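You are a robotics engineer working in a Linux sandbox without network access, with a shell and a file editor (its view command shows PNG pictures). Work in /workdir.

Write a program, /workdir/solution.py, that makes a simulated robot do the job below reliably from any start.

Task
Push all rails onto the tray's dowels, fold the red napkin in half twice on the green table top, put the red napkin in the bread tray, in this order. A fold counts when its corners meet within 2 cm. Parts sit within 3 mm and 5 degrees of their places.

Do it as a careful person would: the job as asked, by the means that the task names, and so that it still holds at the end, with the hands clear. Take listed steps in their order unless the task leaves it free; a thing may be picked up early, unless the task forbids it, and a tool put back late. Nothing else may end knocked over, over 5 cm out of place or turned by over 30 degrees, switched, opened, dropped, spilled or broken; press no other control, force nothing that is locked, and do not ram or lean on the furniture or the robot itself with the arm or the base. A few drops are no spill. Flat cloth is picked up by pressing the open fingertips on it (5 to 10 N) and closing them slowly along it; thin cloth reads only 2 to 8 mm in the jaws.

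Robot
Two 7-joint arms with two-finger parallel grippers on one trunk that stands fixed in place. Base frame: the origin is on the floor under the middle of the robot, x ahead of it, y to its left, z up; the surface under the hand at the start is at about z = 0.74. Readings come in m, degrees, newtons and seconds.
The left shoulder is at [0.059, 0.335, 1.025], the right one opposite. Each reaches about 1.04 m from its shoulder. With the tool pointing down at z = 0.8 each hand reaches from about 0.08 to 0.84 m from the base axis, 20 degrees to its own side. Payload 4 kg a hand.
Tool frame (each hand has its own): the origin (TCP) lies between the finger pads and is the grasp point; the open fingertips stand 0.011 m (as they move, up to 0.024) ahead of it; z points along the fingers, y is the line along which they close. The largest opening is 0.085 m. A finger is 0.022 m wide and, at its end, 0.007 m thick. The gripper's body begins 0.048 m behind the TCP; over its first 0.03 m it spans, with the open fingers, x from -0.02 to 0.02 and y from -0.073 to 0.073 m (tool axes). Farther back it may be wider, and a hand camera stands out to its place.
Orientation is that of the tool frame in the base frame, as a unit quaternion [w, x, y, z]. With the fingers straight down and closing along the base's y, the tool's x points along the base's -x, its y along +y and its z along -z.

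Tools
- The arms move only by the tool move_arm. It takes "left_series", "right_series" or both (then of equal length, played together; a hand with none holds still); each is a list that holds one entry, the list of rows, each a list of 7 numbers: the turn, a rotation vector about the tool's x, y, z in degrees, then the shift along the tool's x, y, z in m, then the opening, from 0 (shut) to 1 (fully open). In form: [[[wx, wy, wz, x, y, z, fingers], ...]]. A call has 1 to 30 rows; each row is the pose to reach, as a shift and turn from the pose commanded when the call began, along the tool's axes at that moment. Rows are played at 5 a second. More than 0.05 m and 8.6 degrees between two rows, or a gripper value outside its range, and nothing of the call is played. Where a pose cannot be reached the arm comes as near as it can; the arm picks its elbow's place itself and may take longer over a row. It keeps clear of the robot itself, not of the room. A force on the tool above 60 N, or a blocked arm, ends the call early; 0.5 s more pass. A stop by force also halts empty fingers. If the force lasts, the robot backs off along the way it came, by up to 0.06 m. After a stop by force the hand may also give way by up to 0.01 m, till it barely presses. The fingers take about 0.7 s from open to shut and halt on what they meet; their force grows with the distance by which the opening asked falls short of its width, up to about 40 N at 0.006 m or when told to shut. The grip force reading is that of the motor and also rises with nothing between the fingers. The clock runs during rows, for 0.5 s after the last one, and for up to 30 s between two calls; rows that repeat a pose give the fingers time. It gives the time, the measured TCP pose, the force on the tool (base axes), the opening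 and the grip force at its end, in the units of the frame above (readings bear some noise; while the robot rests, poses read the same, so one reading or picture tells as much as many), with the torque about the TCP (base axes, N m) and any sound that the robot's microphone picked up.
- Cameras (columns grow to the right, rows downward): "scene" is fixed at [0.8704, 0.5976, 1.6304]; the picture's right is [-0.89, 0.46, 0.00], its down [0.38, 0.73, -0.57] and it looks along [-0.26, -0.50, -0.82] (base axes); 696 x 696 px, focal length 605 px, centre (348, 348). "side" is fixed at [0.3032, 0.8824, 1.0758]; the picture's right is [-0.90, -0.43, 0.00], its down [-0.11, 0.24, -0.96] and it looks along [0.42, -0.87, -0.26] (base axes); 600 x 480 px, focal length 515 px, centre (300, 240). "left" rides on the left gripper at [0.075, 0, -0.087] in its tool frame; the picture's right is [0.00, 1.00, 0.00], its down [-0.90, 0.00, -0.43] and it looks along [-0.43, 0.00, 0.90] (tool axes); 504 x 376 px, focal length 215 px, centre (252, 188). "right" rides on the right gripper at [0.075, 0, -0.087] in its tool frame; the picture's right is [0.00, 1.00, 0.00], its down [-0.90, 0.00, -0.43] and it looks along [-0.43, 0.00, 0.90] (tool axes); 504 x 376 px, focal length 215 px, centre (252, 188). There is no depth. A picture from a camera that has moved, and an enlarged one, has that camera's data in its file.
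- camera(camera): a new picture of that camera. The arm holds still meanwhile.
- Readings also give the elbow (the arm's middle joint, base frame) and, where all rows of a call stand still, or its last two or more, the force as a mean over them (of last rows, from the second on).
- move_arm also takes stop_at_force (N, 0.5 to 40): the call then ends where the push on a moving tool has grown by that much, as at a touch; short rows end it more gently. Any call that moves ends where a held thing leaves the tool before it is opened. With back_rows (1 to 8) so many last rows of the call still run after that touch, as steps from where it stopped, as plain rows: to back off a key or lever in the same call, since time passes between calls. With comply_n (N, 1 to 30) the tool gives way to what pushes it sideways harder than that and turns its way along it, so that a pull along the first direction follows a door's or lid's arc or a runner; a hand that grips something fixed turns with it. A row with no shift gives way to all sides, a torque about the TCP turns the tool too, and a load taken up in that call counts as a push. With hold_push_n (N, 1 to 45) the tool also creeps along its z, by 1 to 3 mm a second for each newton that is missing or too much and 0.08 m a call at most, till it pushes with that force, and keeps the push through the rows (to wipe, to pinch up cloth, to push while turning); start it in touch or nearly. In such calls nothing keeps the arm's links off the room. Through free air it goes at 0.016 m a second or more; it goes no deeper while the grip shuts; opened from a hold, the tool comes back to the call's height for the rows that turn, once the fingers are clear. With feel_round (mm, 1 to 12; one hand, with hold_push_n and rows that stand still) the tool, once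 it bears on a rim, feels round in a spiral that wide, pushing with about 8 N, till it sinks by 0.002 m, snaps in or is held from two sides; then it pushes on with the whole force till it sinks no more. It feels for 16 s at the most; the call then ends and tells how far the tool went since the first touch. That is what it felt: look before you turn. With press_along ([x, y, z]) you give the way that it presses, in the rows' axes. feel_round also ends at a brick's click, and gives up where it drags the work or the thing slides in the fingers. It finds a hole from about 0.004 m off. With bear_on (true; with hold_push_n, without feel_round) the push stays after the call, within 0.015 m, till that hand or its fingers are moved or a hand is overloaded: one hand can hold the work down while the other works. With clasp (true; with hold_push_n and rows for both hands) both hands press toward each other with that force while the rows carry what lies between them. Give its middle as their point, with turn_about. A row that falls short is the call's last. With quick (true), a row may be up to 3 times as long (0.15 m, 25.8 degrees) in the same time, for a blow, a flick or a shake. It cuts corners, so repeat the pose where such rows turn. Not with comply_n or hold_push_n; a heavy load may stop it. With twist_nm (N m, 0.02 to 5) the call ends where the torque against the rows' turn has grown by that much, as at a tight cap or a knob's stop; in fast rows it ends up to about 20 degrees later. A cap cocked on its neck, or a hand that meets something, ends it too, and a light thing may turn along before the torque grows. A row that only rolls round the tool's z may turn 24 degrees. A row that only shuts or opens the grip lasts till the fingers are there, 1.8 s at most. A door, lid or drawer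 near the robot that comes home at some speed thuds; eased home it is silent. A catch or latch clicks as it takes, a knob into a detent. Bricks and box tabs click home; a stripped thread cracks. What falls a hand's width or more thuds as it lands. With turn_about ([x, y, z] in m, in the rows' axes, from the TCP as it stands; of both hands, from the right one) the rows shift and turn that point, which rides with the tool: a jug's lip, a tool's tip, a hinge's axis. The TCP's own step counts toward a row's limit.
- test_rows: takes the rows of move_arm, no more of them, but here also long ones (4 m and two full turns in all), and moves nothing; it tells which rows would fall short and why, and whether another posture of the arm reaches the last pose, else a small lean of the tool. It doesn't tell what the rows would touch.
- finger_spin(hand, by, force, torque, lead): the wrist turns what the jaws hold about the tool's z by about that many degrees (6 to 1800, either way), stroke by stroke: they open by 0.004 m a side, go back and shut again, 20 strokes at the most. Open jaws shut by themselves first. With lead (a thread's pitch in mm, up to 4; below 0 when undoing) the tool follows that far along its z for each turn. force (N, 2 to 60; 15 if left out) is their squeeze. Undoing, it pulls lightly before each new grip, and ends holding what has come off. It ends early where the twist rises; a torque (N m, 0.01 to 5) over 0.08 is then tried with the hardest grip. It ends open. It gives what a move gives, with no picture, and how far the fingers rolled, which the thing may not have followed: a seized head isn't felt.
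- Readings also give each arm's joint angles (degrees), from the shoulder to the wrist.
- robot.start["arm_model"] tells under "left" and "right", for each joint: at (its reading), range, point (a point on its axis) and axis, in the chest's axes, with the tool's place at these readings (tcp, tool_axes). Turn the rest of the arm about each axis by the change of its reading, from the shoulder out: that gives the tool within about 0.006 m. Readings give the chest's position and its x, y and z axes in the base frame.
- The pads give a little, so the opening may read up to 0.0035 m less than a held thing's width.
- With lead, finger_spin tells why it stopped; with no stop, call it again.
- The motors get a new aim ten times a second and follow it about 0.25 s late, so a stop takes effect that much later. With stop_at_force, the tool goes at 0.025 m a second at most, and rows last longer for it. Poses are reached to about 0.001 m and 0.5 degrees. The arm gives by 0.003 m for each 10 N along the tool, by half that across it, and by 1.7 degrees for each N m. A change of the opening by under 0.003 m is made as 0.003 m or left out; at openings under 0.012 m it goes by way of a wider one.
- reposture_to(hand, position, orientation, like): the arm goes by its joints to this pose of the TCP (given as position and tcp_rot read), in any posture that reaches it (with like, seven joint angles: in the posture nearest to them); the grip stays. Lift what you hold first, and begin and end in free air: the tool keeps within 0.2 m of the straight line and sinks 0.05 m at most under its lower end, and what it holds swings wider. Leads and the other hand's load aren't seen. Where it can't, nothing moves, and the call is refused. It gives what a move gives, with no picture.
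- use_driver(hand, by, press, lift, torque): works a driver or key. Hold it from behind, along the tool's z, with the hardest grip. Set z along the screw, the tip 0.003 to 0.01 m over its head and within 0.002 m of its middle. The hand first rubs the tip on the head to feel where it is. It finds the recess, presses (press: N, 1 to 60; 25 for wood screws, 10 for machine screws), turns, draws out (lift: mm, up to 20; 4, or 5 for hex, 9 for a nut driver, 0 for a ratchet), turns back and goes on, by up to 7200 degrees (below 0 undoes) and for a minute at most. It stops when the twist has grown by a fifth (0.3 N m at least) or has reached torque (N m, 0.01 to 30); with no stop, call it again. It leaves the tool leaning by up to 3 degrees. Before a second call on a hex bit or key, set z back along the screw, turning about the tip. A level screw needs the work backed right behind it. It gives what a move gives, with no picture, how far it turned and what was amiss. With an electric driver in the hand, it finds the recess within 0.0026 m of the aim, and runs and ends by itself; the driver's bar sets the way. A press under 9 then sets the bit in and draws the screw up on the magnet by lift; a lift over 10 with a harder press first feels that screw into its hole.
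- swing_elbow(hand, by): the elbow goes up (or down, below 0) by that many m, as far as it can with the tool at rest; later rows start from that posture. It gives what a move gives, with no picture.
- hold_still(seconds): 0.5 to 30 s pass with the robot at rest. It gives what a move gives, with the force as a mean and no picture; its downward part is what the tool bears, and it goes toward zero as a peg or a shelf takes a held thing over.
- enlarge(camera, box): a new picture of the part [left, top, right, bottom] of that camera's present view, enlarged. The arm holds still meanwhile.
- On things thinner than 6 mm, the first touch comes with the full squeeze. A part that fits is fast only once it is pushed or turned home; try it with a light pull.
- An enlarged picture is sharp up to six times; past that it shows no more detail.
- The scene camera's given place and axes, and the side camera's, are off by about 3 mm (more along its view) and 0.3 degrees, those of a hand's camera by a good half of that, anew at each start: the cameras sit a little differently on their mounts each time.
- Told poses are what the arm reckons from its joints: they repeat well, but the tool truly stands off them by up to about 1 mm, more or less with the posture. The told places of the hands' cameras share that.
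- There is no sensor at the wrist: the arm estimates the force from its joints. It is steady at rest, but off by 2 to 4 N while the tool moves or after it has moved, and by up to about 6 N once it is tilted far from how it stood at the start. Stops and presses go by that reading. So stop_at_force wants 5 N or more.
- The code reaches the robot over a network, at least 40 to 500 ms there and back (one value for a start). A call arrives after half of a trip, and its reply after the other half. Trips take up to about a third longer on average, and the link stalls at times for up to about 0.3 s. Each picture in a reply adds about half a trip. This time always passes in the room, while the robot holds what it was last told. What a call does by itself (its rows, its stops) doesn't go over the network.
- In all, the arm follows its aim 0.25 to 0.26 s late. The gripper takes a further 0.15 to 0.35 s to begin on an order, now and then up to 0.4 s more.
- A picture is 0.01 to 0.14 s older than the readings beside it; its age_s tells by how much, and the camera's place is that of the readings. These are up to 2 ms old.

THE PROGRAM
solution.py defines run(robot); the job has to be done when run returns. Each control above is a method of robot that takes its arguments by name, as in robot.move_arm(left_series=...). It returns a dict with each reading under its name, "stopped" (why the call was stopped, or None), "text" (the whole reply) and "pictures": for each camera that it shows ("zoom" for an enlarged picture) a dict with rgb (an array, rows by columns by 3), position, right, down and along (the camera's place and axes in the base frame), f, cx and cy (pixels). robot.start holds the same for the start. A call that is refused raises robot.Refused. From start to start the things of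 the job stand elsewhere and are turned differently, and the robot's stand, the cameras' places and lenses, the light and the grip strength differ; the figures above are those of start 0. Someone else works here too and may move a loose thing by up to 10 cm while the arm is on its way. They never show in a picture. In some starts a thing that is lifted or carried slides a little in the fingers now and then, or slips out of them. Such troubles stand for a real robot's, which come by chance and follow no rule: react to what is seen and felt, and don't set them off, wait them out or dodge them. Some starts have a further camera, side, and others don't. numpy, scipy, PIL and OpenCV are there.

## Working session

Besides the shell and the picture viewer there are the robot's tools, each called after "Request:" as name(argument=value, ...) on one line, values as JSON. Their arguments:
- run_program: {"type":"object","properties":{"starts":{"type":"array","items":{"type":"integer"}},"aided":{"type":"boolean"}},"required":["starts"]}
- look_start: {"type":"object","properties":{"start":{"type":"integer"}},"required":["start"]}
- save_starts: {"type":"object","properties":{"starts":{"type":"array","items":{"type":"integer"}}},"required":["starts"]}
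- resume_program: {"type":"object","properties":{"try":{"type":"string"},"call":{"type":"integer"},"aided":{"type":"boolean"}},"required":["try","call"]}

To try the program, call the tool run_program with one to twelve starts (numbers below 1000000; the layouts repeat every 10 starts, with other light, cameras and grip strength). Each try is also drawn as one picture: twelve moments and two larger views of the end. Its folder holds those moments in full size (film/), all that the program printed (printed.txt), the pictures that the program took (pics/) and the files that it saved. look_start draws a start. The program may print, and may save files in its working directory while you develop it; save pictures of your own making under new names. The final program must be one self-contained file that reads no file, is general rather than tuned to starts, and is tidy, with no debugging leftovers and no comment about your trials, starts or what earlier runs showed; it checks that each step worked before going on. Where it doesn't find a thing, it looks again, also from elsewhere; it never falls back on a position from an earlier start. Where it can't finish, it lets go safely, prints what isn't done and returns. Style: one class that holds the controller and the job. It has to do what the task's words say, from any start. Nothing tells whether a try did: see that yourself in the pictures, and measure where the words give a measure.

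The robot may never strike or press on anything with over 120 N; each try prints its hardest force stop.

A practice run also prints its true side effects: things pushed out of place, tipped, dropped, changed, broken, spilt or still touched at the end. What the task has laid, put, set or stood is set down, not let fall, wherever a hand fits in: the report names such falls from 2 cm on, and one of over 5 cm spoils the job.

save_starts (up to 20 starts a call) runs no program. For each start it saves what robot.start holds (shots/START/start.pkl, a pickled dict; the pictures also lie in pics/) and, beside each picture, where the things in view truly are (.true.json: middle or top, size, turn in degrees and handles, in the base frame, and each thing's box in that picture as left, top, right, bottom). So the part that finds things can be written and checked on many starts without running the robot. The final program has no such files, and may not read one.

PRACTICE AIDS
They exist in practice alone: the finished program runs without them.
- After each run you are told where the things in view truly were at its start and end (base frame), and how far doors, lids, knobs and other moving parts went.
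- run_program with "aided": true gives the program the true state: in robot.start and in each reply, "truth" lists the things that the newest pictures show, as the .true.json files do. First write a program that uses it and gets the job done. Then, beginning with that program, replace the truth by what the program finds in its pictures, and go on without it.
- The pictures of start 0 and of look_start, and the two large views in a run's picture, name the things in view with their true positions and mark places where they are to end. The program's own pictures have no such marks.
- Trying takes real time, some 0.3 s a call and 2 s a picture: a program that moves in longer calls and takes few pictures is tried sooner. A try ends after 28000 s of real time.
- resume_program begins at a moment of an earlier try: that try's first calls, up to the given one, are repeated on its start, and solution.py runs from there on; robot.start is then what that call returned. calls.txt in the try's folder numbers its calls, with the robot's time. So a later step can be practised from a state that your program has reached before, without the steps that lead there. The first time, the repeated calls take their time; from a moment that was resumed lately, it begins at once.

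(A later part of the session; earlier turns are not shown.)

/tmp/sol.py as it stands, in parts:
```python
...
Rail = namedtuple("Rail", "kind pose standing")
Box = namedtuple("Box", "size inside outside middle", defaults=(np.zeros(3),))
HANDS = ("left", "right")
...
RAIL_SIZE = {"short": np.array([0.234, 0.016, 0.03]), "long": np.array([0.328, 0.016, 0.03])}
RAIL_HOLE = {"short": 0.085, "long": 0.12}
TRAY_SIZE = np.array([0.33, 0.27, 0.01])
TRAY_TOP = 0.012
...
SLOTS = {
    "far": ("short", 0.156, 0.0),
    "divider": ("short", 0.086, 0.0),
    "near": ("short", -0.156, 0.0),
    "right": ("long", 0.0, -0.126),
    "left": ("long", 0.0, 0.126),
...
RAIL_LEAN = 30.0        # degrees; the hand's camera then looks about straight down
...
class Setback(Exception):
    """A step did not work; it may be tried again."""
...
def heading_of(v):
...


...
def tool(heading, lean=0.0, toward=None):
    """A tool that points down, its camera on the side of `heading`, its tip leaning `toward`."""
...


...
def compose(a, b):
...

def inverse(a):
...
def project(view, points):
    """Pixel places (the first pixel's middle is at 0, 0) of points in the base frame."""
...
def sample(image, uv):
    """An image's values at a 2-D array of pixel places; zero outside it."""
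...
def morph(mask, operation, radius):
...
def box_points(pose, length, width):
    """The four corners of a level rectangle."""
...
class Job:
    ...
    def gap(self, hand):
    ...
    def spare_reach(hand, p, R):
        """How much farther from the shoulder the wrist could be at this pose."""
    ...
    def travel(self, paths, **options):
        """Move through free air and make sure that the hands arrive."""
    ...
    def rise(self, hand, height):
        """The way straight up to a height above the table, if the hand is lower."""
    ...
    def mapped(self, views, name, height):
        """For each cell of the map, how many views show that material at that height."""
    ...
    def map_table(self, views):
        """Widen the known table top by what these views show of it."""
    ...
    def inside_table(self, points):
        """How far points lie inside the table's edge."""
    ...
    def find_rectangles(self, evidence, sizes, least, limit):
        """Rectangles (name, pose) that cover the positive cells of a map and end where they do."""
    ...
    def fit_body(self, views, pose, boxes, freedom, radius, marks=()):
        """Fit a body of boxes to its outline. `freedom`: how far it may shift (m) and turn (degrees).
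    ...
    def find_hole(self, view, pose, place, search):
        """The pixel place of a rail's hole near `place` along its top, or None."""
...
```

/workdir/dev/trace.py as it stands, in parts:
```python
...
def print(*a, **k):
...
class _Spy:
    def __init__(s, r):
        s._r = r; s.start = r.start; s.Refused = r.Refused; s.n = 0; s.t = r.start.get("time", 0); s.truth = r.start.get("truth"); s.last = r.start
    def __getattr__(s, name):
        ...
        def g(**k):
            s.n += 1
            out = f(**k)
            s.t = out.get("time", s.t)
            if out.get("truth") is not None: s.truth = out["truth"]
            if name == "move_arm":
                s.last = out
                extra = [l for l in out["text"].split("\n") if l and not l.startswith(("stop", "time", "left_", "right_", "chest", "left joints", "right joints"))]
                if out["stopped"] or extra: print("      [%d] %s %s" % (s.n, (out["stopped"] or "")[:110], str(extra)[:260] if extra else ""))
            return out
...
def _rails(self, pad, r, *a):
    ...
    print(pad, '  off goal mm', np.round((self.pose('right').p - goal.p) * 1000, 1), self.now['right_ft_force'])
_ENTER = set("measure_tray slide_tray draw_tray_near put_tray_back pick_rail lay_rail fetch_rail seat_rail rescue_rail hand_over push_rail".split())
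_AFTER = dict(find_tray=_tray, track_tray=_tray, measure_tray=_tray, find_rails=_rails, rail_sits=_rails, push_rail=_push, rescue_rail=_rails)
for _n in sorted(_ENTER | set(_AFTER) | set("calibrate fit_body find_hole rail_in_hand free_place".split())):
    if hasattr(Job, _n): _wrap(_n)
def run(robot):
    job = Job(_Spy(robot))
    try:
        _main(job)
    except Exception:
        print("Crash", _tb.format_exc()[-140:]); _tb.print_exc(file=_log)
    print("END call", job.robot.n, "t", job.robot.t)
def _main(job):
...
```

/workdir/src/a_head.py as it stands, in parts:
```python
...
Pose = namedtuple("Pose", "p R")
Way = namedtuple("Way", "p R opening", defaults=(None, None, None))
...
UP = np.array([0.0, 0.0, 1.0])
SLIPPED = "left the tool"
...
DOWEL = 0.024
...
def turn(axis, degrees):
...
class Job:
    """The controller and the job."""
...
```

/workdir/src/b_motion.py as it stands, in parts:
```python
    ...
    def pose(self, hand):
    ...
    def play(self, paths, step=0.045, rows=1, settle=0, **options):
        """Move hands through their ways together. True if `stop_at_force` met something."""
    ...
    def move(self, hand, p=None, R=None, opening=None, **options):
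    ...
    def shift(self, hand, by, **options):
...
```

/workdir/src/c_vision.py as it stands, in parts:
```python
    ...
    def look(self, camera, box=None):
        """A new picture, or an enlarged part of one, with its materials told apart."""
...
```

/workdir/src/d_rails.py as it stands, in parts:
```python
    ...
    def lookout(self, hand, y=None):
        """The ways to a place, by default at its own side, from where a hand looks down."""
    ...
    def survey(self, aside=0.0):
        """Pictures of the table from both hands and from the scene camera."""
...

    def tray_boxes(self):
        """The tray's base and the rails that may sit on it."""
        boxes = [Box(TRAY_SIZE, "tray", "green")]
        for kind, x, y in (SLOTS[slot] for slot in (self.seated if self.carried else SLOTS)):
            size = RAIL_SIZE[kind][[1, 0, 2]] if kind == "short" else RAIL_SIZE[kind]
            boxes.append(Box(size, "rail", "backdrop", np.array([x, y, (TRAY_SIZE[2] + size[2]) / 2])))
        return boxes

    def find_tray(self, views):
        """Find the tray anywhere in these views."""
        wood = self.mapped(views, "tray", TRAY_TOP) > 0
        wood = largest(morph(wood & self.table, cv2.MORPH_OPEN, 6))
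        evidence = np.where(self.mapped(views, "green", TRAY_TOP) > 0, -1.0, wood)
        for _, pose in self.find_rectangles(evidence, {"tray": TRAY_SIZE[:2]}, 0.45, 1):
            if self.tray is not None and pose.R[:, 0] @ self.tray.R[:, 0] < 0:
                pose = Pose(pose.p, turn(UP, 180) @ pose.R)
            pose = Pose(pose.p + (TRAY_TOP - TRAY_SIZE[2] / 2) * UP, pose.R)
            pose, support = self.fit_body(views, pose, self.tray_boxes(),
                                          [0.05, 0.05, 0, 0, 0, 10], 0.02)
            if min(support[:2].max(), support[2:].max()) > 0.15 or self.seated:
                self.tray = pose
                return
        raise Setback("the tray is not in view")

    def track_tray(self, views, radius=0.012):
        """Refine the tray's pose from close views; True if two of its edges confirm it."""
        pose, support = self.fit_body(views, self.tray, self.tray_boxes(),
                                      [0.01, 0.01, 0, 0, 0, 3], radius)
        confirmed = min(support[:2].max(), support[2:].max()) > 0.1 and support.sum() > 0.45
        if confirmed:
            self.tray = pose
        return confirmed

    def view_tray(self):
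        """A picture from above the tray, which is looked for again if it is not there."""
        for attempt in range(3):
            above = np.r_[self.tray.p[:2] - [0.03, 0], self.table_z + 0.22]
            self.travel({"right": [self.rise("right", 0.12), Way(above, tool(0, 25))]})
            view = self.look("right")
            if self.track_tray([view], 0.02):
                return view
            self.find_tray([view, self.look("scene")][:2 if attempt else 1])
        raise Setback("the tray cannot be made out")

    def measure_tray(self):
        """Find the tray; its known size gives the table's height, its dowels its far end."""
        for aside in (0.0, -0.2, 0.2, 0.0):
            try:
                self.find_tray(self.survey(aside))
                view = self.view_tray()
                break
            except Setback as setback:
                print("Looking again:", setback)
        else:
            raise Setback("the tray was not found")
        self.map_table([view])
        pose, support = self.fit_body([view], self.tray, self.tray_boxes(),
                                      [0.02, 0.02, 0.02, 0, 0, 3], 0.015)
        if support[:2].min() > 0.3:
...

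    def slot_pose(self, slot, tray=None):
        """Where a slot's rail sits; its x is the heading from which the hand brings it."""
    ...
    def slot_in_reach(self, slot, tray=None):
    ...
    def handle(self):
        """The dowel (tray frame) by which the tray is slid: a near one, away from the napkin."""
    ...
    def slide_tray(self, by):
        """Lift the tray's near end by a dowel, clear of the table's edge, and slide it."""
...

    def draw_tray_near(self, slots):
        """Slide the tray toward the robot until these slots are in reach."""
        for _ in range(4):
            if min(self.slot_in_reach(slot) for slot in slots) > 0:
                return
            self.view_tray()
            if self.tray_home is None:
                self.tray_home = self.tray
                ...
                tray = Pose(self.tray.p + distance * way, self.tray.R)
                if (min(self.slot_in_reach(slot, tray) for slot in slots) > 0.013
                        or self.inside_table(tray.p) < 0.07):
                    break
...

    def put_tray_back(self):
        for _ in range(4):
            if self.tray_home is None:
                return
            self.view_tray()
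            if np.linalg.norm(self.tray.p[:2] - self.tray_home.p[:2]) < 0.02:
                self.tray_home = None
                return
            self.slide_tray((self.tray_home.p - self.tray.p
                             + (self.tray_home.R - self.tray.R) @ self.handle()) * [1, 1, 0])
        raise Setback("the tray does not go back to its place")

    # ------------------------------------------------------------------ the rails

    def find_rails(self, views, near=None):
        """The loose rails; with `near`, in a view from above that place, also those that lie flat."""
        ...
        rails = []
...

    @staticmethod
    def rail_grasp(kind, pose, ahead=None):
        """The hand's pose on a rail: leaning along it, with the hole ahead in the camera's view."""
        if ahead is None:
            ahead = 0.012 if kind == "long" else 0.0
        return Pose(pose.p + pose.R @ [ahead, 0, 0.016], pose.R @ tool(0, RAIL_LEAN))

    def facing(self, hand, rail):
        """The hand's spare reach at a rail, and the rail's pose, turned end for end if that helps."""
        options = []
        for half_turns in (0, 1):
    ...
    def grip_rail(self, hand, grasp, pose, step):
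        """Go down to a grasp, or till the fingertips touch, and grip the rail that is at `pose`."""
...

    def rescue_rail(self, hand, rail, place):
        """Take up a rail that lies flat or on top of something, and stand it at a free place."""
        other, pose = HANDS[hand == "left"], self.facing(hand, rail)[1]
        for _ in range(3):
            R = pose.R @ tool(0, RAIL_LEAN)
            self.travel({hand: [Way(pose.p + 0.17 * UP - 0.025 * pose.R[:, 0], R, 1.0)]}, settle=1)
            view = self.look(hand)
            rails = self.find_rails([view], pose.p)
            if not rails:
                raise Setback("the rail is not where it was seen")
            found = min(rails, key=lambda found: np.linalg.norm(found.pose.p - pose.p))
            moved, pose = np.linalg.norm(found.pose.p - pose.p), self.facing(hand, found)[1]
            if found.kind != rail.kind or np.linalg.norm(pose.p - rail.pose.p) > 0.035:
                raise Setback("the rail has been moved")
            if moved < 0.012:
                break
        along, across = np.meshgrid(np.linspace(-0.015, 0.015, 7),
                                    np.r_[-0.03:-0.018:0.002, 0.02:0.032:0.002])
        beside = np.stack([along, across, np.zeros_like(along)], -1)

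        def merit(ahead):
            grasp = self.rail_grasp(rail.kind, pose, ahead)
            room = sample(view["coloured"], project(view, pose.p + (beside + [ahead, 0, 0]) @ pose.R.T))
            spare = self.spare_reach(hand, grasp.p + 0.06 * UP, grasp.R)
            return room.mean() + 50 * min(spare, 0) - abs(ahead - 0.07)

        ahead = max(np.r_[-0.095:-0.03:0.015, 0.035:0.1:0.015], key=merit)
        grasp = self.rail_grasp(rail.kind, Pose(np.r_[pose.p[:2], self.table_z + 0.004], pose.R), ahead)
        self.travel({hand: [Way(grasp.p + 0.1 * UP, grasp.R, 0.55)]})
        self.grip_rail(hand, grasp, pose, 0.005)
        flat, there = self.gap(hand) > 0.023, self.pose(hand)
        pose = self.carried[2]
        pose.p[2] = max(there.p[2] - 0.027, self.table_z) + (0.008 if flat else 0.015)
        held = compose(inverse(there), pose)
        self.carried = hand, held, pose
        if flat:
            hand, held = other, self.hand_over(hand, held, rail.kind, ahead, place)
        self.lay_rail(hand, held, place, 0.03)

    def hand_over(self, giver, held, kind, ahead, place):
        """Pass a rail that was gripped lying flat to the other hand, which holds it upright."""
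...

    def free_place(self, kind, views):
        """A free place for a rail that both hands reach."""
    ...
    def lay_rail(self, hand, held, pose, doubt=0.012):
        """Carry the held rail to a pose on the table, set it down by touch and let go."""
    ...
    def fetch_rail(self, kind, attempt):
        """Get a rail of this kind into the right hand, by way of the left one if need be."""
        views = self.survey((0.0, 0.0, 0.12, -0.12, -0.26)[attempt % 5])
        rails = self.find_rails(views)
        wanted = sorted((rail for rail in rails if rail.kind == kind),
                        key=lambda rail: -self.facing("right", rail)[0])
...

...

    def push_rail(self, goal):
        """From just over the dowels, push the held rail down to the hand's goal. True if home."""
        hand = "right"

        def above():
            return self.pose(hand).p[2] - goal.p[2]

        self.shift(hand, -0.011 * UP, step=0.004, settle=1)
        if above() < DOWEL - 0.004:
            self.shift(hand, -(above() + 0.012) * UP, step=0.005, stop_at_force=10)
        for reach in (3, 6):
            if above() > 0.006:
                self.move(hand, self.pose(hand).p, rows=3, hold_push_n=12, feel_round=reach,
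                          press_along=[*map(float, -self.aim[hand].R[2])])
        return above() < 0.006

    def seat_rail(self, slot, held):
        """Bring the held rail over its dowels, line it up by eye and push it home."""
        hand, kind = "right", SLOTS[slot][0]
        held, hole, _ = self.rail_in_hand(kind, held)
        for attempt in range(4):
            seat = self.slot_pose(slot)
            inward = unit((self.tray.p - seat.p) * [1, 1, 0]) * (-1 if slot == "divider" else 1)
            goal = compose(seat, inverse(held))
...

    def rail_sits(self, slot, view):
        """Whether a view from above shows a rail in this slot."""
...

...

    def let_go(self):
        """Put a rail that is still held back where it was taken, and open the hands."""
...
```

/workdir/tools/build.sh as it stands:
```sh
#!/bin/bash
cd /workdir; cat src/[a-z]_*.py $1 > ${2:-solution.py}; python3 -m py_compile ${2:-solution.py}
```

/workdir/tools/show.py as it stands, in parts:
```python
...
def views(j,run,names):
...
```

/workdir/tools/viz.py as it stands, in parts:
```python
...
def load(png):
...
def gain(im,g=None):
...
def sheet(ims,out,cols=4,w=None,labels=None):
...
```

```bash
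cd /workdir && python3 tools/pics.py 017_start3 '^(138|141|142|147|171|174|175|190|251)_' 3 560; sed -n '137,156p;188,210p' runs/017_start3/log.txt | cut -c1-200
```

```text
['138_zoom.png', '141_zoom.png', '142_right.png', '147_right.png', '171_zoom.png', '174_zoom.png', '175_right.png', '190_right.png', '251_right.png']
> seat_rail (near, P([-0.0083 -0.      0.0128]|[   0.   -30.1 -179.9]))  [call 113 t=191]
    < fit_body = (P([0.6742 0.0488 0.7547]|[-0.3 -0.   0. ]), [0.3621 0.3621 0.     1.    ]) [call 114 cpu 0.0]
    < find_hole = [250.7354 178.9316] [call 114 cpu 0.0]
    < fit_body = (P([0.674  0.0488 0.7547]|[-0.3 -0.  -0. ]), [0.3621 0.3621 0.     1.    ]) [call 114 cpu 0.0]
  < rail_in_hand = (P([-0.0078  0.0002  0.0131]|[   0.1  -30.1 -180. ]), [250.7354 178.9316], view) [call 114 cpu 0.1]
    < fit_body = (P([ 0.5871 -0.467   0.809 ]|[-91.9  -0.2   0.1]), [0.3621 0.3621 0.     1.    ]) [call 116 cpu 0.0]
    < find_hole = [251.5333 181.065 ] [call 116 cpu 0.0]
  < rail_in_hand = (P([-0.0078  0.0002  0.0131]|[   0.1  -30.1 -180. ]), [251.5333 181.065 ], view) [call 116 cpu 0.0]
    < fit_body = (P([ 0.712  -0.4717  0.7467]|[-1.7 -0.  -0. ]), [0.7317 0.     0.4328 0.    ]) [call 117 cpu 0.1]
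  < track_tray = True [call 117 cpu 0.1]
     tray P([ 0.712  -0.4717  0.7467]|[-1.7 -0.  -0. ]) err mm [-0.  -0.7] true yaw -92.0 tilt 0 table_z 0.7397
      [118] stopped in row 2 (right hand): the held thing left the tool; the commanded pose is now the measured one 
! seat_rail: stopped in row 2 (right hand): the held thing left the tool; the commanded pose is now the measured one [call 118]
The near rail, once more: stopped in row 2 (right hand): the held thing left the tool; the commanded pose is now the measured one
  < fit_body = (P([ 0.7135 -0.4702  0.7467]|[-2. -0. -0.]), [0.9634 0.2927 0.5672 2.0746]) [call 121 cpu 0.0]
< track_tray = True [call 121 cpu 0.0]
   tray P([ 0.7135 -0.4702  0.7467]|[-2. -0. -0.]) err mm [1.5 0.8] true yaw -92.0 tilt 0 table_z 0.7397
  < fit_body = (P([ 0.5574 -0.4648  0.7667]|[-92.4   0.   -0. ]), [0.     0.4655 0.     0.    ]) [call 121 cpu 0.0]
< rail_sits = True [call 121 cpu 0.0]
   true: [('s', [0.868, -0.476, 0.767], -92.0, 0), ('s', [0.569, -0.469, 0.767], 88.0, 0), ('s', [0.797, -0.475, 0.767], -92.0, 0), ('l', [0.701, 0.235, 0.755], -4.0, 0), ('l', [0.726, 0.281, 0.755], 
> seat_rail (right, P([-0.0198  0.      0.0077]|[  0.  -30.2 179.9]))  [call 143 t=241]
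    < fit_body = (P([0.7153 0.0901 0.7547]|[-5.8 -0.   0. ]), [0.3415 0.3415 0.     0.    ]) [call 144 cpu 0.0]
    < find_hole = [250.1444 104.2999] [call 144 cpu 0.0]
    < fit_body = (P([0.7164 0.09   0.7547]|[-5.8 -0.  -0. ]), [0.3293 0.3293 0.     0.    ]) [call 144 cpu 0.0]
  < rail_in_hand = (P([-0.0188  0.0003  0.0083]|[  -0.2  -30.2 -180. ]), [250.1444 104.2999], view) [call 144 cpu 0.1]
    < fit_body = (P([ 0.7105 -0.5672  0.808 ]|[-2.1  0.  -0.2]), [0.2561 0.2073 0.     0.    ]) [call 146 cpu 0.0]
    < find_hole = [250.2577 104.3252] [call 146 cpu 0.0]
  < rail_in_hand = (P([-0.0188  0.0003  0.0083]|[  -0.2  -30.2 -180. ]), [250.2577 104.3252], view) [call 146 cpu 0.0]
    < fit_body = (P([ 0.7134 -0.4716  0.7467]|[-2. -0. -0.]), [0.6463 0.     0.1791 1.3433]) [call 147 cpu 0.1]
  < track_tray = True [call 147 cpu 0.1]
     tray P([ 0.7134 -0.4716  0.7467]|[-2. -0. -0.]) err mm [ 1.4 -0.6] true yaw -92.0 tilt 0 table_z 0.7397
  > push_rail (P([ 0.721  -0.5977  0.7833]|[  -2.2  -30.2 -179.9]))  [call 152 t=254]
      [154] stopped in row 3 (right hand): the force on the tool changed by as much as was asked; the commanded pose now l 
      [155]  ['the right tool went since the first touch: [0.0001, 0.0058, -0.0026]']
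      [156]  ['the right tool went since the first touch: [-0.0017, 0.0033, -0.002]']
  < push_rail = False [call 156 cpu 0.1]
     off goal mm [-0.5  9.3 12.2] [0.6, -2.0, 6.1]
  < fit_body = (P([ 0.7164 -0.4702  0.7467]|[-4.5 -0.  -0. ]), [0.7317 0.0854 0.4328 1.9254]) [call 160 cpu 0.0]
< track_tray = True [call 160 cpu 0.0]
   tray P([ 0.7164 -0.4702  0.7467]|[-4.5 -0.  -0. ]) err mm [ 0.4 -3.2] true yaw -95.0 tilt 0 table_z 0.7397
  < fit_body = (P([ 0.7082 -0.5957  0.7667]|[-5.2 -0.  -0. ]), [0.7805 0.1707 0.     1.    ]) [call 160 cpu 0.0]
< rail_sits = True [call 160 cpu 0.0]
   true: [('s', [0.871, -0.479, 0.767], -94.0, 0), ('s', [0.576, -0.458, 0.767], 84.0, 0), ('s', [0.801, -0.473, 0.767], -95.0, 0), ('l', [0.707, -0.587, 0.784], -7.0, 5), ('l', [0.726, 0.281, 0.755],
```

View /tmp/m.png

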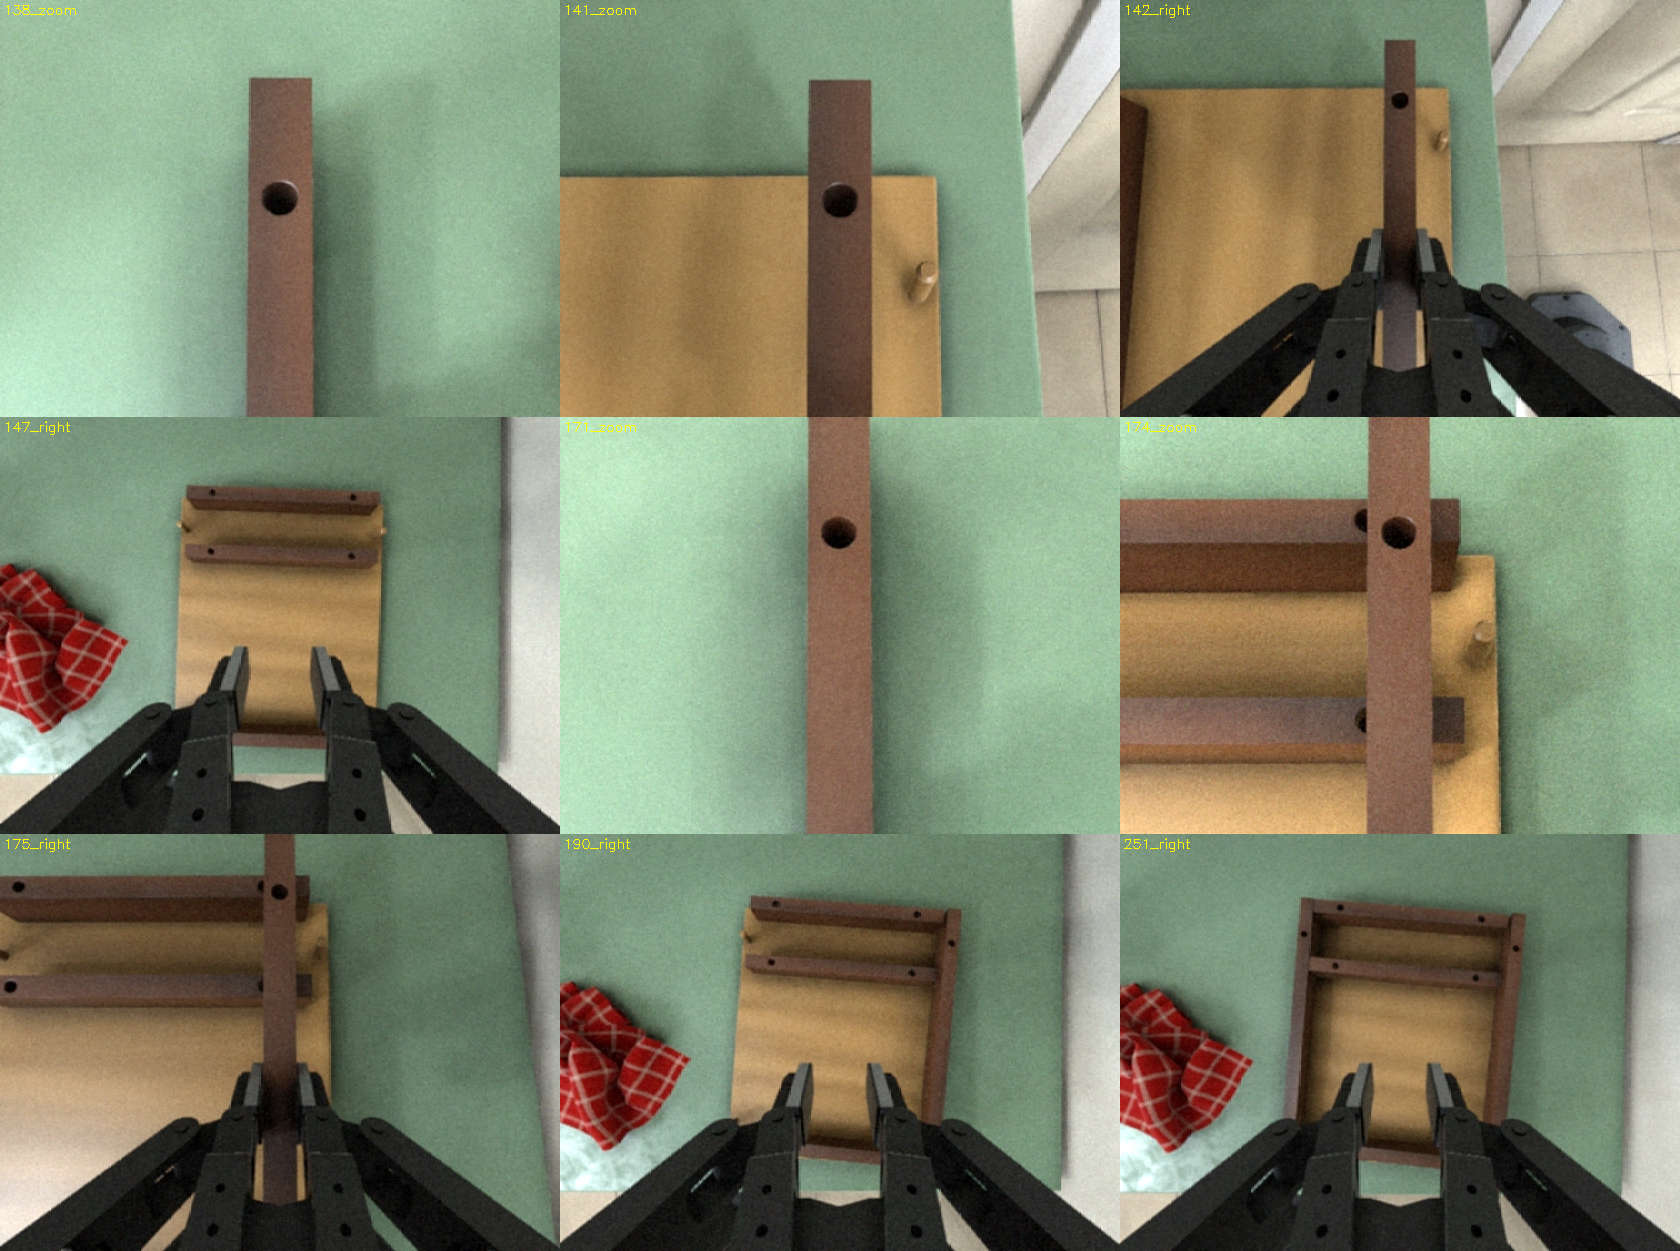

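```bash
cd /workdir && python3 - <<'EOF'
p='src/d_rails.py'; s=open(p).read()
a=s.index('    def push_rail(self, goal):'); b=s.index('    def seat_rail(')
s=s[:a]+'''    def push_rail(self, goal):
        """From just over the dowels, push the held rail down to the hand's goal. True if home.

        A rail that bears on both dowels is felt round; one that has caught one of them is swung.
        """
        hand, down = "right", [*map(float, -goal.R[2])]

        def above():
            return self.pose(hand).p[2] - goal.p[2]

        self.shift(hand, -0.011 * UP, step=0.004, settle=1)
        if above() < DOWEL - 0.004:
            self.shift(hand, -(above() + 0.012) * UP, step=0.005, stop_at_force=7)
        for width in (1.0, 1.5, 2.0):
            there = self.pose(hand).p
            if above() > DOWEL - 0.004:
                self.move(hand, there, rows=3, hold_push_n=10, feel_round=3 * width, press_along=down)
            elif above() > 0.005:
                self.play({hand: [Way(there, turn(UP, 1.5 * width * side) @ goal.R)
                                  for side in (1, 0, -1, 0)]}, rows=6, hold_push_n=7, press_along=down)
        return above() < 0.005

'''+s[b:]
open(p,'w').write(s)
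p='dev/trace.py'; s=open(p).read()
s=s.replace('''            s.n += 1
            out = f(**k)''','''            if s.job is not None: _states[s.n] = _snap(s.job)
            s.n += 1
            out = f(**k)''')
s=s.replace("s._r = r; s.start","s.job = None; s._r = r; s.start")
s=s.replace('''def run(robot):
    job = Job(_Spy(robot))
    try:
''','''import pickle as _pk, zlib as _zl, base64 as _b64
_states = {}
def _snap(job):
    return _zl.compress(_pk.dumps({k: _plain(v) for k, v in vars(job).items() if k not in ("robot", "now", "grid")}), 1)
def _plain(v):
    if isinstance(v, tuple): return ("#", type(v).__name__, [_plain(i) for i in v])
    if isinstance(v, list): return [_plain(i) for i in v]
    if isinstance(v, dict): return {k: _plain(i) for k, i in v.items()}
    return v
def _rich(v):
    if isinstance(v, tuple): return tuple(map(_rich, v[2])) if v[1] == "tuple" else globals()[v[1]](*map(_rich, v[2]))
    if isinstance(v, list): return [_rich(i) for i in v]
    if isinstance(v, dict): return {k: _rich(i) for k, i in v.items()}
    return v
_RESUME = None
def _P(p, e): return Pose(np.array(p, float), Rotation.from_euler("ZYX", e, degrees=True).as_matrix())
def run(robot):
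    job = Job(_Spy(robot)); job.robot.job = job
    if _RESUME:
        job.robot.n = _RESUME[0]
        vars(job).update(_rich(_pk.loads(_zl.decompress(_b64.b64decode(_RESUME[1])))))
    try:
''')
s=s.replace('''    print("END call"''','''    _pk.dump(_states, open("state.pkl", "wb"))
    print("END call"''')
s=s.replace('''                if out["stopped"] or extra: print("      [%d] %s %s" % (s.n, (out["stopped"] or "")[:110], str(extra)[:260] if extra else ""))''','''                if out["stopped"] or extra: print("      [%d] %s %s" % (s.n, (out["stopped"] or "").split("; the commanded")[0].replace("stopped in ", "").replace("the force on the tool changed by as much as was asked", "touch")[:110], str(extra)[:260] if extra else ""))''')
open(p,'w').write(s)
EOF
cat > tools/dev.sh <<'EOF'
#!/bin/bash
# tools/dev.sh devfile [RUN CALL]: dev build, optionally with the Job's state at that call of that run
cd /workdir; cat dev/trace.py $1 > /tmp/d.py
if [ -n "$2" ]; then python3 -c "
import pickle,base64
s=pickle.load(open('runs/$2/state.pkl','rb'))
print('_RESUME = (%d, %r)' % ($3, base64.b64encode(s[$3])))" >> /tmp/d.py; fi
tools/build.sh /tmp/d.py
EOF
chmod +x tools/dev.sh
cat > dev/p4.py <<'EOF'
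def _main(job):
    job.opening["right"] = 0.0
    goal = _P([0.7302, -0.3451, 0.782], [-2, -29.5, 179.9])
    job.push_rail(goal)
    job.move("right", job.pose("right").p, opening=0.34)
    job.shift("right", 0.16 * UP, opening=1.0)
    job.look("right")
    _rails(job, "", None)
EOF
tools/dev.sh dev/p4.py
```

```text
(no output)
```

Request:
resume_program(try="017_start8", call=158, aided=true)

```text
start 8: the program ran to its end; ended at 227 s after 6 calls; force stops 0; side effects: none; picture: runs/018_start8/film.png
truly, at the start (base frame, m): short tray rail middle [0.71, 0.095, 0.755], turned 0.0 degrees; short tray rail middle [0.72, 0.144, 0.755], turned -171.0 degrees; short tray rail middle [0.688, 0.043, 0.755], turned -9.0 degrees; long tray rail middle [0.752, 0.25, 0.755], turned -5.0 degrees; long tray rail middle [0.729, 0.364, 0.755], turned 176.0 degrees; red napkin middle [0.696, -0.13, 0.758], its own corners [[0.727, -0.105, 0.741], [0.767, -0.167, 0.759], [0.688, -0.264, 0.741], [0.616, -0.038, 0.741]], 32% lying open; green table top top [0.77, -0.13, 0.74], turned -90.0 degrees; bread tray inside top [0.675, -0.465, 0.752], turned -90.0 degrees; bread tray middle [0.71, -0.465, 0.758], turned -90.0 degrees
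truly, at the end (base frame, m): short tray rail middle [0.796, -0.473, 0.767], turned -92.0 degrees; short tray rail middle [0.555, -0.465, 0.767], turned 88.0 degrees; short tray rail middle [0.867, -0.475, 0.767], turned -92.0 degrees; long tray rail middle [0.707, -0.596, 0.767], turned -2.0 degrees; long tray rail middle [0.714, -0.344, 0.767], turned 178.0 degrees; red napkin middle [0.696, -0.13, 0.758], its own corners [[0.727, -0.105, 0.741], [0.767, -0.167, 0.759], [0.688, -0.264, 0.741], [0.616, -0.038, 0.741]], 32% lying open; green table top top [0.77, -0.13, 0.74], turned -90.0 degrees; bread tray inside top [0.675, -0.469, 0.752], turned -92.0 degrees; bread tray middle [0.711, -0.47, 0.758], turned -92.0 degrees
END call 6 t 226.7
```

```bash
cd /workdir; cut -c1-220 runs/018_start8/log.txt; cat > dev/p4.py <<'EOF'
def _main(job):
    job.opening["right"] = 0.0
    goal = _P([0.725, -0.2937, 0.7851], [-1.5, -29.7, -179.7])
    job.push_rail(goal)
    job.move("right", job.pose("right").p, opening=0.34)
    job.shift("right", 0.16 * UP, opening=1.0)
    job.look("right")
    _rails(job, "", None)
EOF
tools/dev.sh dev/p4.py
```

```text
> push_rail (P([ 0.7302 -0.3451  0.782 ]|[ -2.  -29.5 179.9]))  [call 0 t=215]
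      [2] row 3 (right hand): touch 
< push_rail = True [call 3 cpu 0.0]
   off goal mm [ 0.2 -0.2  2.9] [2.9, 0.4, -0.4]
   true: [('s', [0.796, -0.473, 0.767], -92.0, 0), ('s', [0.555, -0.465, 0.767], 88.0, 0), ('s', [0.867, -0.475, 0.767], -92.0, 0), ('l', [0.707, -0.596, 0.767], -2.0, 0), ('l', [0.714, -0.344, 0.767], 178.0, 0)]
END call 6 t 226.7
```

Request:
resume_program(try="017_start5", call=160, aided=true)

```text
start 5: the program ran to its end; ended at 245 s after 6 calls; force stops 0; side effects: none; picture: runs/019_start5/film.png
truly, at the start (base frame, m): short tray rail middle [0.709, 0.079, 0.755], turned 175.0 degrees; short tray rail middle [0.717, 0.154, 0.755], turned 12.0 degrees; short tray rail middle [0.645, 0.233, 0.755], turned 3.0 degrees; long tray rail middle [0.736, 0.31, 0.755], turned -7.0 degrees; long tray rail middle [0.739, 0.38, 0.755], turned 176.0 degrees; red napkin middle [0.696, -0.08, 0.758], its own corners [[0.727, -0.055, 0.741], [0.767, -0.117, 0.759], [0.688, -0.214, 0.741], [0.616, 0.012, 0.741]], 32% lying open; green table top top [0.77, -0.08, 0.74], turned -90.0 degrees; bread tray inside top [0.675, -0.415, 0.752], turned -90.0 degrees; bread tray middle [0.71, -0.415, 0.758], turned -90.0 degrees
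truly, at the end (base frame, m): short tray rail middle [0.865, -0.422, 0.767], turned 89.0 degrees; short tray rail middle [0.793, -0.421, 0.767], turned -91.0 degrees; short tray rail middle [0.645, 0.233, 0.755], turned 3.0 degrees; long tray rail middle [0.707, -0.545, 0.767], turned -1.0 degrees; long tray rail middle [0.71, -0.293, 0.767], turned 179.0 degrees; red napkin middle [0.696, -0.08, 0.758], its own corners [[0.727, -0.055, 0.741], [0.767, -0.117, 0.759], [0.688, -0.214, 0.741], [0.616, 0.012, 0.741]], 32% lying open; green table top top [0.77, -0.08, 0.74], turned -90.0 degrees; bread tray inside top [0.673, -0.419, 0.752], turned -91.0 degrees; bread tray middle [0.709, -0.419, 0.758], turned -91.0 degrees
END call 6 t 244.9
```

```bash
cd /workdir; cut -c1-220 runs/019_start5/log.txt; ls runs/019_start5/pics runs/018_start8/pics | grep png; python3 - <<'EOF'
import sys; sys.path.insert(0,'tools')
from viz import *
fs=sorted(glob.glob('runs/018_start8/pics/*right.png'))[-1:]+sorted(glob.glob('runs/019_start5/pics/*right.png'))[-1:]
sheet([gain(np.array(Image.open(f).convert('RGB'))) for f in fs],'/tmp/m.png',2,700)
EOF
```

```text
> push_rail (P([ 0.725  -0.2937  0.7851]|[  -1.5  -29.7 -179.7]))  [call 0 t=221]
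      [2] row 3 (right hand): it sank and bears again, or is held from two sides ['the right tool went since the first touch: [-0.0031, -0.0024, -0.0069]']
      [3] row 3 (right hand): it sank and bears again, or is held from two sides ['the right tool went since the first touch: [-0.0023, 0.0023, -0.0198]']
< push_rail = True [call 3 cpu 0.0]
   off goal mm [-4.5  0.3  1.1] [2.0, 0.1, 1.5]
   true: [('s', [0.865, -0.422, 0.767], 89.0, 0), ('s', [0.793, -0.421, 0.767], -91.0, 0), ('s', [0.645, 0.233, 0.755], 3.0, 0), ('l', [0.707, -0.545, 0.767], -1.0, 0), ('l', [0.71, -0.293, 0.767], 179.0, 0)]
END call 6 t 244.9
193_right.png
197_right.png
```

View /tmp/m.png

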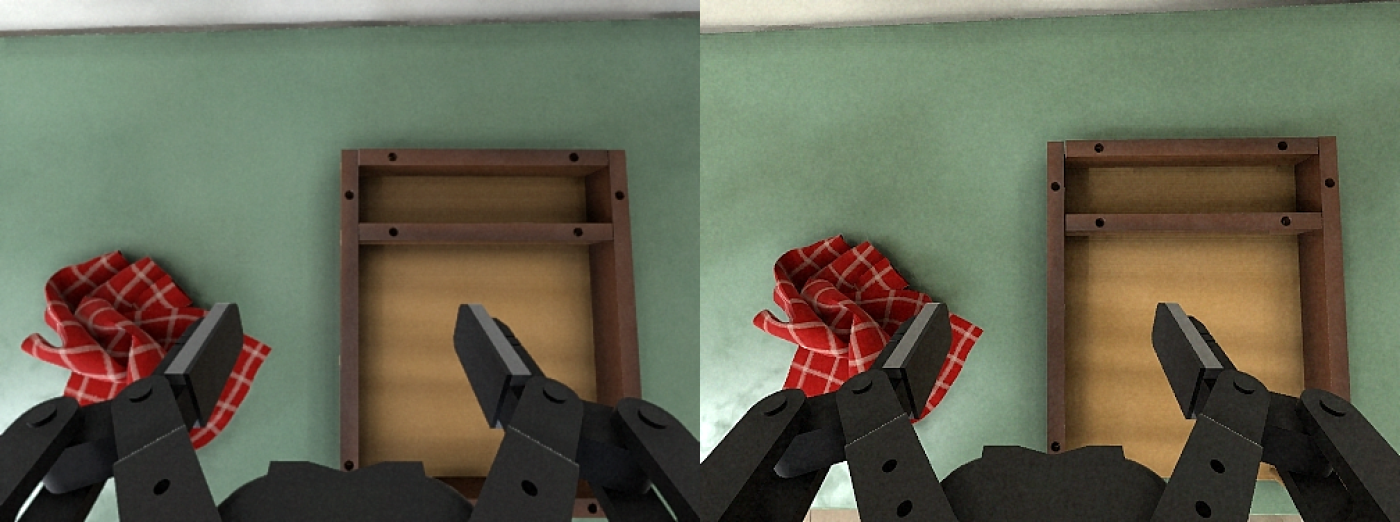

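```bash
cd /workdir && python3 - <<'EOF'
p='src/d_rails.py'; s=open(p).read()
def swap(start, end, new):
    global s
    a=s.index(start); b=s.index(end,a) if end else len(s)
    s=s[:a]+new+s[b:]
swap('    def tray_boxes(self):','    def find_tray(','''    @staticmethod
    def tray_boxes(slots):
        """The tray's base and the rails in these slots."""
        boxes = [Box(TRAY_SIZE, "tray", "green")]
        for kind, x, y in (SLOTS[slot] for slot in slots):
            size = RAIL_SIZE[kind][[1, 0, 2]] if kind == "short" else RAIL_SIZE[kind]
            boxes.append(Box(size, "rail", "backdrop", np.array([x, y, (TRAY_SIZE[2] + size[2]) / 2])))
        return boxes

''')
s=s.replace('''            pose, support = self.fit_body(views, pose, self.tray_boxes(),
                                          [0.05''','''            pose, support = self.fit_body(views, pose, self.tray_boxes(SLOTS),
                                          [0.05''')
s=s.replace('''        pose, support = self.fit_body(views, self.tray, self.tray_boxes(),
                                      [0.01, 0.01, 0, 0, 0, 3], radius)''','''        boxes = self.tray_boxes(self.seated if self.carried else SLOTS)
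        pose, support = self.fit_body(views, self.tray, boxes, [0.01, 0.01, 0, 0, 0, 3], radius)''')
s=s.replace('''self.fit_body([view], self.tray, self.tray_boxes(),
                                      [0.02''','''self.fit_body([view], self.tray, self.tray_boxes(()),
                                      [0.02''')
s=s.replace('''            above = np.r_[self.tray.p[:2] - [0.03, 0], self.table_z + 0.22]
            self.travel({"right": [self.rise("right", 0.12), Way(above, tool(0, 25))]})''','''            above = np.r_[self.tray.p[:2] - [0.125, 0], self.table_z + 0.26]
            self.travel({"right": [self.rise("right", 0.12),
                                   Way(above, tool(0, 25), None if self.carried else 1.0)]}, settle=1)''')
swap('    def find_rails(','    @staticmethod\n    def rail_grasp','''    def on_tray(self, point):
        return (np.abs(self.tray.R.T @ (point - self.tray.p))[:2] < TRAY_SIZE[:2] / 2 + 0.02).all()

    def find_rails(self, views, near=None):
        """The loose rails; with `near`, in a view from above that place, also those that lie flat."""
        base = TRAY_TOP if near is not None and self.on_tray(near) else 0.0
        for view in views:
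            seated = np.zeros(view["rail"].shape, np.uint8)
            for slot in self.seated:
                seat, size = self.slot_pose(slot), RAIL_SIZE[SLOTS[slot][0]] + 0.005
                corners = np.vstack([box_points(seat, *size[:2]) + side * size[2] / 2 * UP
                                     for side in (-1, 1)])
                cv2.fillConvexPoly(seated, cv2.convexHull(
                    np.round(project(view, corners)).astype(np.int32)), 1)
            view["loose"] = view["rail"] & (seated == 0)
        green, rail, tray, napkin = (self.mapped(views, name, base + 0.027) > 0
                                     for name in ("green", "loose", "tray", "napkin"))
        rail &= morph(self.table, cv2.MORPH_DILATE, 3 if near is None else 60)
        sizes = {(kind, True): size[:2] for kind, size in RAIL_SIZE.items()}
        if near is not None:
            rail &= np.linalg.norm(self.grid[..., :2] - near[:2], axis=-1) < 0.25
            sizes.update({(kind, False): size[::2] for kind, size in RAIL_SIZE.items()})
        evidence = np.select([green, rail, tray | napkin], [-1.0, 1.0, -0.5], 0.0)
        return [Rail(kind, Pose(pose.p + (base + (0.015 if standing else 0.008)) * UP, pose.R), standing)
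                for (kind, standing), pose
                in self.find_rectangles(evidence, sizes, 0.55 if base else 0.8, 12)
                if self.inside_table(pose.p) > 0.02 or self.on_tray(pose.p)]

''')
swap('    def rescue_rail(','    def hand_over(','''    def rescue_rail(self, hand, rail, place):
        """Take up a rail that lies flat or on top of something, and stand it at a free place."""
        other, pose = HANDS[hand == "left"], self.facing(hand, rail)[1]
        self.travel({hand: [self.rise(hand, 0.13)], other: self.lookout(other)})
        for _ in range(3):
            R = pose.R @ tool(0, RAIL_LEAN)
            self.travel({hand: [Way(pose.p + 0.17 * UP - 0.04 * pose.R[:, 0], R, 1.0)]}, settle=1)
            view = self.look(hand)
            rails = self.find_rails([view], pose.p)
            if not rails:
                raise Setback("the rail is not where it was seen")
            found = min(rails, key=lambda found: np.linalg.norm(found.pose.p - pose.p))
            moved, pose = np.linalg.norm(found.pose.p - pose.p), self.facing(hand, found)[1]
            if np.linalg.norm(pose.p - rail.pose.p) > 0.06:
                raise Setback("the rail has been moved")
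            if moved < 0.012:
                break
        along, across = np.meshgrid(np.linspace(-0.015, 0.015, 7),
                                    np.r_[-0.03:-0.018:0.002, 0.02:0.032:0.002])
        beside = np.stack([along, across, np.zeros_like(along)], -1)
        seats = [(self.slot_pose(slot), RAIL_HOLE[SLOTS[slot][0]]) for slot in SLOTS]
        dowels = np.array([seat.p + side * hole * seat.R[:, 0]
                           for seat, hole in seats for side in (-1, 1)])
        dowels, hole = (dowels - pose.p) @ pose.R[:, :2], RAIL_HOLE[found.kind]
        caught = np.hypot(np.abs(dowels[:, 0]) - hole, dowels[:, 1]) < 0.009

        def merit(ahead):
            """Room for the fingers, reach, and nearness to a dowel that the rail has caught."""
            grasp = self.rail_grasp(found.kind, pose, ahead)
            room = sample(view["coloured"], project(view, pose.p + (beside + [ahead, 0, 0]) @ pose.R.T))
            in_the_way = (np.abs(dowels[~caught] - [ahead, 0]) < [0.022, 0.04]).all(1).any()
            spare = self.spare_reach(hand, grasp.p + 0.06 * UP, grasp.R)
            return (room.mean() - 0.5 * in_the_way + 50 * min(spare, 0)
                    - np.abs(ahead - np.r_[dowels[caught, 0], 0.05][0]) * (3 if caught.any() else 1))

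        ahead = max((side * step for side in (1, -1) for step in np.arange(0.035, hole + 0.005, 0.01)),
                    key=merit)
        grasp = self.rail_grasp(found.kind, Pose(np.r_[pose.p[:2], self.table_z + 0.004], pose.R), ahead)
        self.travel({hand: [Way(grasp.p + 0.1 * UP, grasp.R, 0.55)]})
        self.grip_rail(hand, grasp, pose, 0.005)
        flat, there = self.gap(hand) > 0.023, self.pose(hand)
        pose = self.carried[2]
        pose.p[2] = max(there.p[2] - 0.027, self.table_z) + (0.008 if flat else 0.015)
        held = compose(inverse(there), pose)
        self.carried = hand, held, pose
        if caught.any():
            self.draw_off_dowel(hand)
        if flat:
            hand, held = other, self.hand_over(hand, held, found.kind, ahead, place)
        self.lay_rail(hand, held, place, 0.03)

    def draw_off_dowel(self, hand):
        """Lift the held rail off a dowel; it is let down again if the tray comes along."""
        def edges():
            return self.fit_body([self.look(hand)], self.tray, self.tray_boxes(self.seated),
                                 [0.002, 0.002, 0, 0, 0, 0.5], 0.003)[1].sum()

        before, (p, R) = edges(), self.aim[hand]
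        self.play({hand: [Way(p + height * UP, turn(UP, swing) @ R) for height, swing
                          in ((0.006, 2), (0.014, -2), (0.022, 2), (0.035, 0))]}, rows=4)
        if edges() < 0.4 * before:
            self.move(hand, p, step=0.005, stop_at_force=10)
            self.carried = None
            raise Setback("the rail sticks on a dowel")

''')
s=s.replace('''        rails = self.find_rails(views)
        wanted''','''        rails = [rail for rail in self.find_rails(views) if not self.on_tray(rail.pose.p)]
        wanted''')
swap('    def rail_sits(','    def let_go(','''    def check_slots(self, view):
        """Note the slots in which a view from above shows a rail with both holes on the dowels."""
        holes = {}
        for slot, (kind, _, _) in SLOTS.items():
            seat, hole = self.slot_pose(slot), RAIL_HOLE[kind]
            top = seat.p + 0.015 * UP + np.linspace(-0.8, 0.8, 40)[None, :, None] * hole * seat.R[:, 0]
            covered = sample(view["coloured"], project(view, top)).mean() < 0.3
            holes[slot] = [(view, self.tray.R.T @ (seat.p + seat.R @ [place, 0, 0.015] - self.tray.p), uv)
                           for place in (-hole, hole) if covered
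                           for uv in [self.find_hole(view, seat, place, 0.005)] if uv is not None]
        self.tray, _ = self.fit_body([view], self.tray, self.tray_boxes(self.seated),
                                     [0.003, 0.003, 0, 0, 0, 1], 0.004,
                                     [mark for slot in self.seated for mark in holes[slot]])
        pixel = (view["position"][2] - self.tray.p[2]) / view["f"]
        self.seated = [slot for slot, marks in holes.items() if (slot in self.seated) + sum(
            np.linalg.norm(uv - project(view, self.tray.p + self.tray.R @ point)) * pixel < 0.003
            for _, point, uv in marks) >= 2]

    def build_tray(self):
        """Push the five rails on; for those out of reach the tray is drawn nearer meanwhile."""
        self.measure_tray()
        shorts = sorted((slot for slot in SLOTS if SLOTS[slot][0] == "short"),
                        key=lambda slot: -self.slot_pose(slot).p[0])
        failures = 0
        for _ in range(45):
            try:
                self.let_go()
                view = self.view_tray()
                self.check_slots(view)
                empty = [slot for slot in (*shorts, "right", "left") if slot not in self.seated]
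                if not empty:
                    return self.put_tray_back()
                strays = [rail for rail in self.find_rails([view], self.tray.p)
                          if self.on_tray(rail.pose.p)]
                if strays:
                    rail = strays[failures % len(strays)]
                    self.rescue_rail("right", rail, self.free_place(rail.kind, self.survey()))
                    continue
                if empty[0] not in shorts[:2]:
                    self.put_tray_back()
                self.draw_tray_near(empty[0])
                self.seat_rail(empty[0], self.fetch_rail(SLOTS[empty[0]][0], failures))
                failures = 0
            except Setback as setback:
                print("Once more:", setback)
                failures += SLIPPED not in str(setback)
        raise Setback("not all rails are on their dowels")

''')
s=s.replace('''    def draw_tray_near(self, slots):
        """Slide the tray toward the robot until these slots are in reach."""
        for _ in range(4):
            if min(self.slot_in_reach(slot) for slot in slots) > 0:
                return
            self.view_tray()
''','''    def draw_tray_near(self, slot):
        """Slide the tray toward the robot until a slot is in reach."""
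        for _ in range(4):
            if self.slot_in_reach(slot) > 0:
                return
''')
s=s.replace('''                if (min(self.slot_in_reach(slot, tray) for slot in slots) > 0.013
                        or self.inside_table(tray.p) < 0.07):''','''                if self.slot_in_reach(slot, tray) > 0.013 or self.inside_table(tray.p) < 0.07:''')
swap('    def put_tray_back(','    # ------------------------------------------------------------------ the rails','''    def put_tray_back(self):
        for _ in range(4):
            if self.tray_home is None or np.linalg.norm(self.tray.p - self.tray_home.p) < 0.02:
                self.tray_home = None
                return
            self.slide_tray((self.tray_home.p - self.tray.p
                             + (self.tray_home.R - self.tray.R) @ self.handle()) * [1, 1, 0])
            self.view_tray()
        raise Setback("the tray does not go back to its place")

''')
open(p,'w').write(s)
p='dev/trace.py'; s=open(p).read()
s=s.replace("rail_sits=_rails","check_slots=lambda self, pad, r, *a: (print(pad, '  seated', self.seated), _rails(self, pad, r))")
s=s.replace("hand_over push_rail","hand_over push_rail draw_off_dowel")
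open(p,'w').write(s)
EOF
tools/build.sh "" /tmp/sol.py && cat > /tmp/t.py <<'EOF'
import sys; sys.path.insert(0,'/workdir/tools')
from show import *
np.set_printoptions(precision=3,suppress=True)
def P(p,y): return Pose(np.array(p),turn(UP,y))
j=job(3); j.table_z=0.7397
vs=views(j,'017_start3',['006','007','008']); j.map_table(vs)
for n,tr,seated in [('053',P([.603,-.505,.7467],-3),[]),('103',P([.603,-.505,.7467],-3),['far']),('147',P([.7135,-.4702,.7467],-2),['far','divider']),('190',P([.7164,-.4702,.7467],-4.5),['far','divider']),('251',P([.7164,-.4682,.7467],-4.5),['far','divider'])]:
    v=views(j,'017_start3',[n])[0]; j.tray=tr; j.seated=seated
    print(n,j.track_tray([v],0.02)); j.check_slots(v); print(j.tray.p,heading_of(j.tray.R[:,0]),j.seated,[(r.kind,r.pose.p,round(heading_of(r.pose.R[:,0])),r.standing,j.on_tray(r.pose.p)) for r in j.find_rails([v],j.tray.p)])
EOF
python3 /tmp/t.py
```

```text
053 True
[ 0.606 -0.505  0.747] -3.1747224352596906 ['far'] []
103 True
[ 0.607 -0.505  0.747] -3.1202356991315736 ['far', 'divider'] []
147 True
[ 0.714 -0.471  0.747] -2.0615856494661466 ['far', 'divider'] [('short', array([ 0.568, -0.525,  0.767]), 88, True, np.True_)]
190 True
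[ 0.719 -0.467  0.747] -4.516275528034169 ['far', 'divider'] [('long', array([ 0.715, -0.597,  0.767]), -6, True, np.True_), ('short', array([ 0.668, -0.392,  0.767]), 26, True, np.True_)]
251 True
[ 0.718 -0.467  0.747] -4.620009539272374 ['far', 'divider'] [('short', array([ 0.743, -0.599,  0.767]), -4, True, np.True_), ('long', array([ 0.731, -0.342,  0.767]), -4, True, np.True_)]
```

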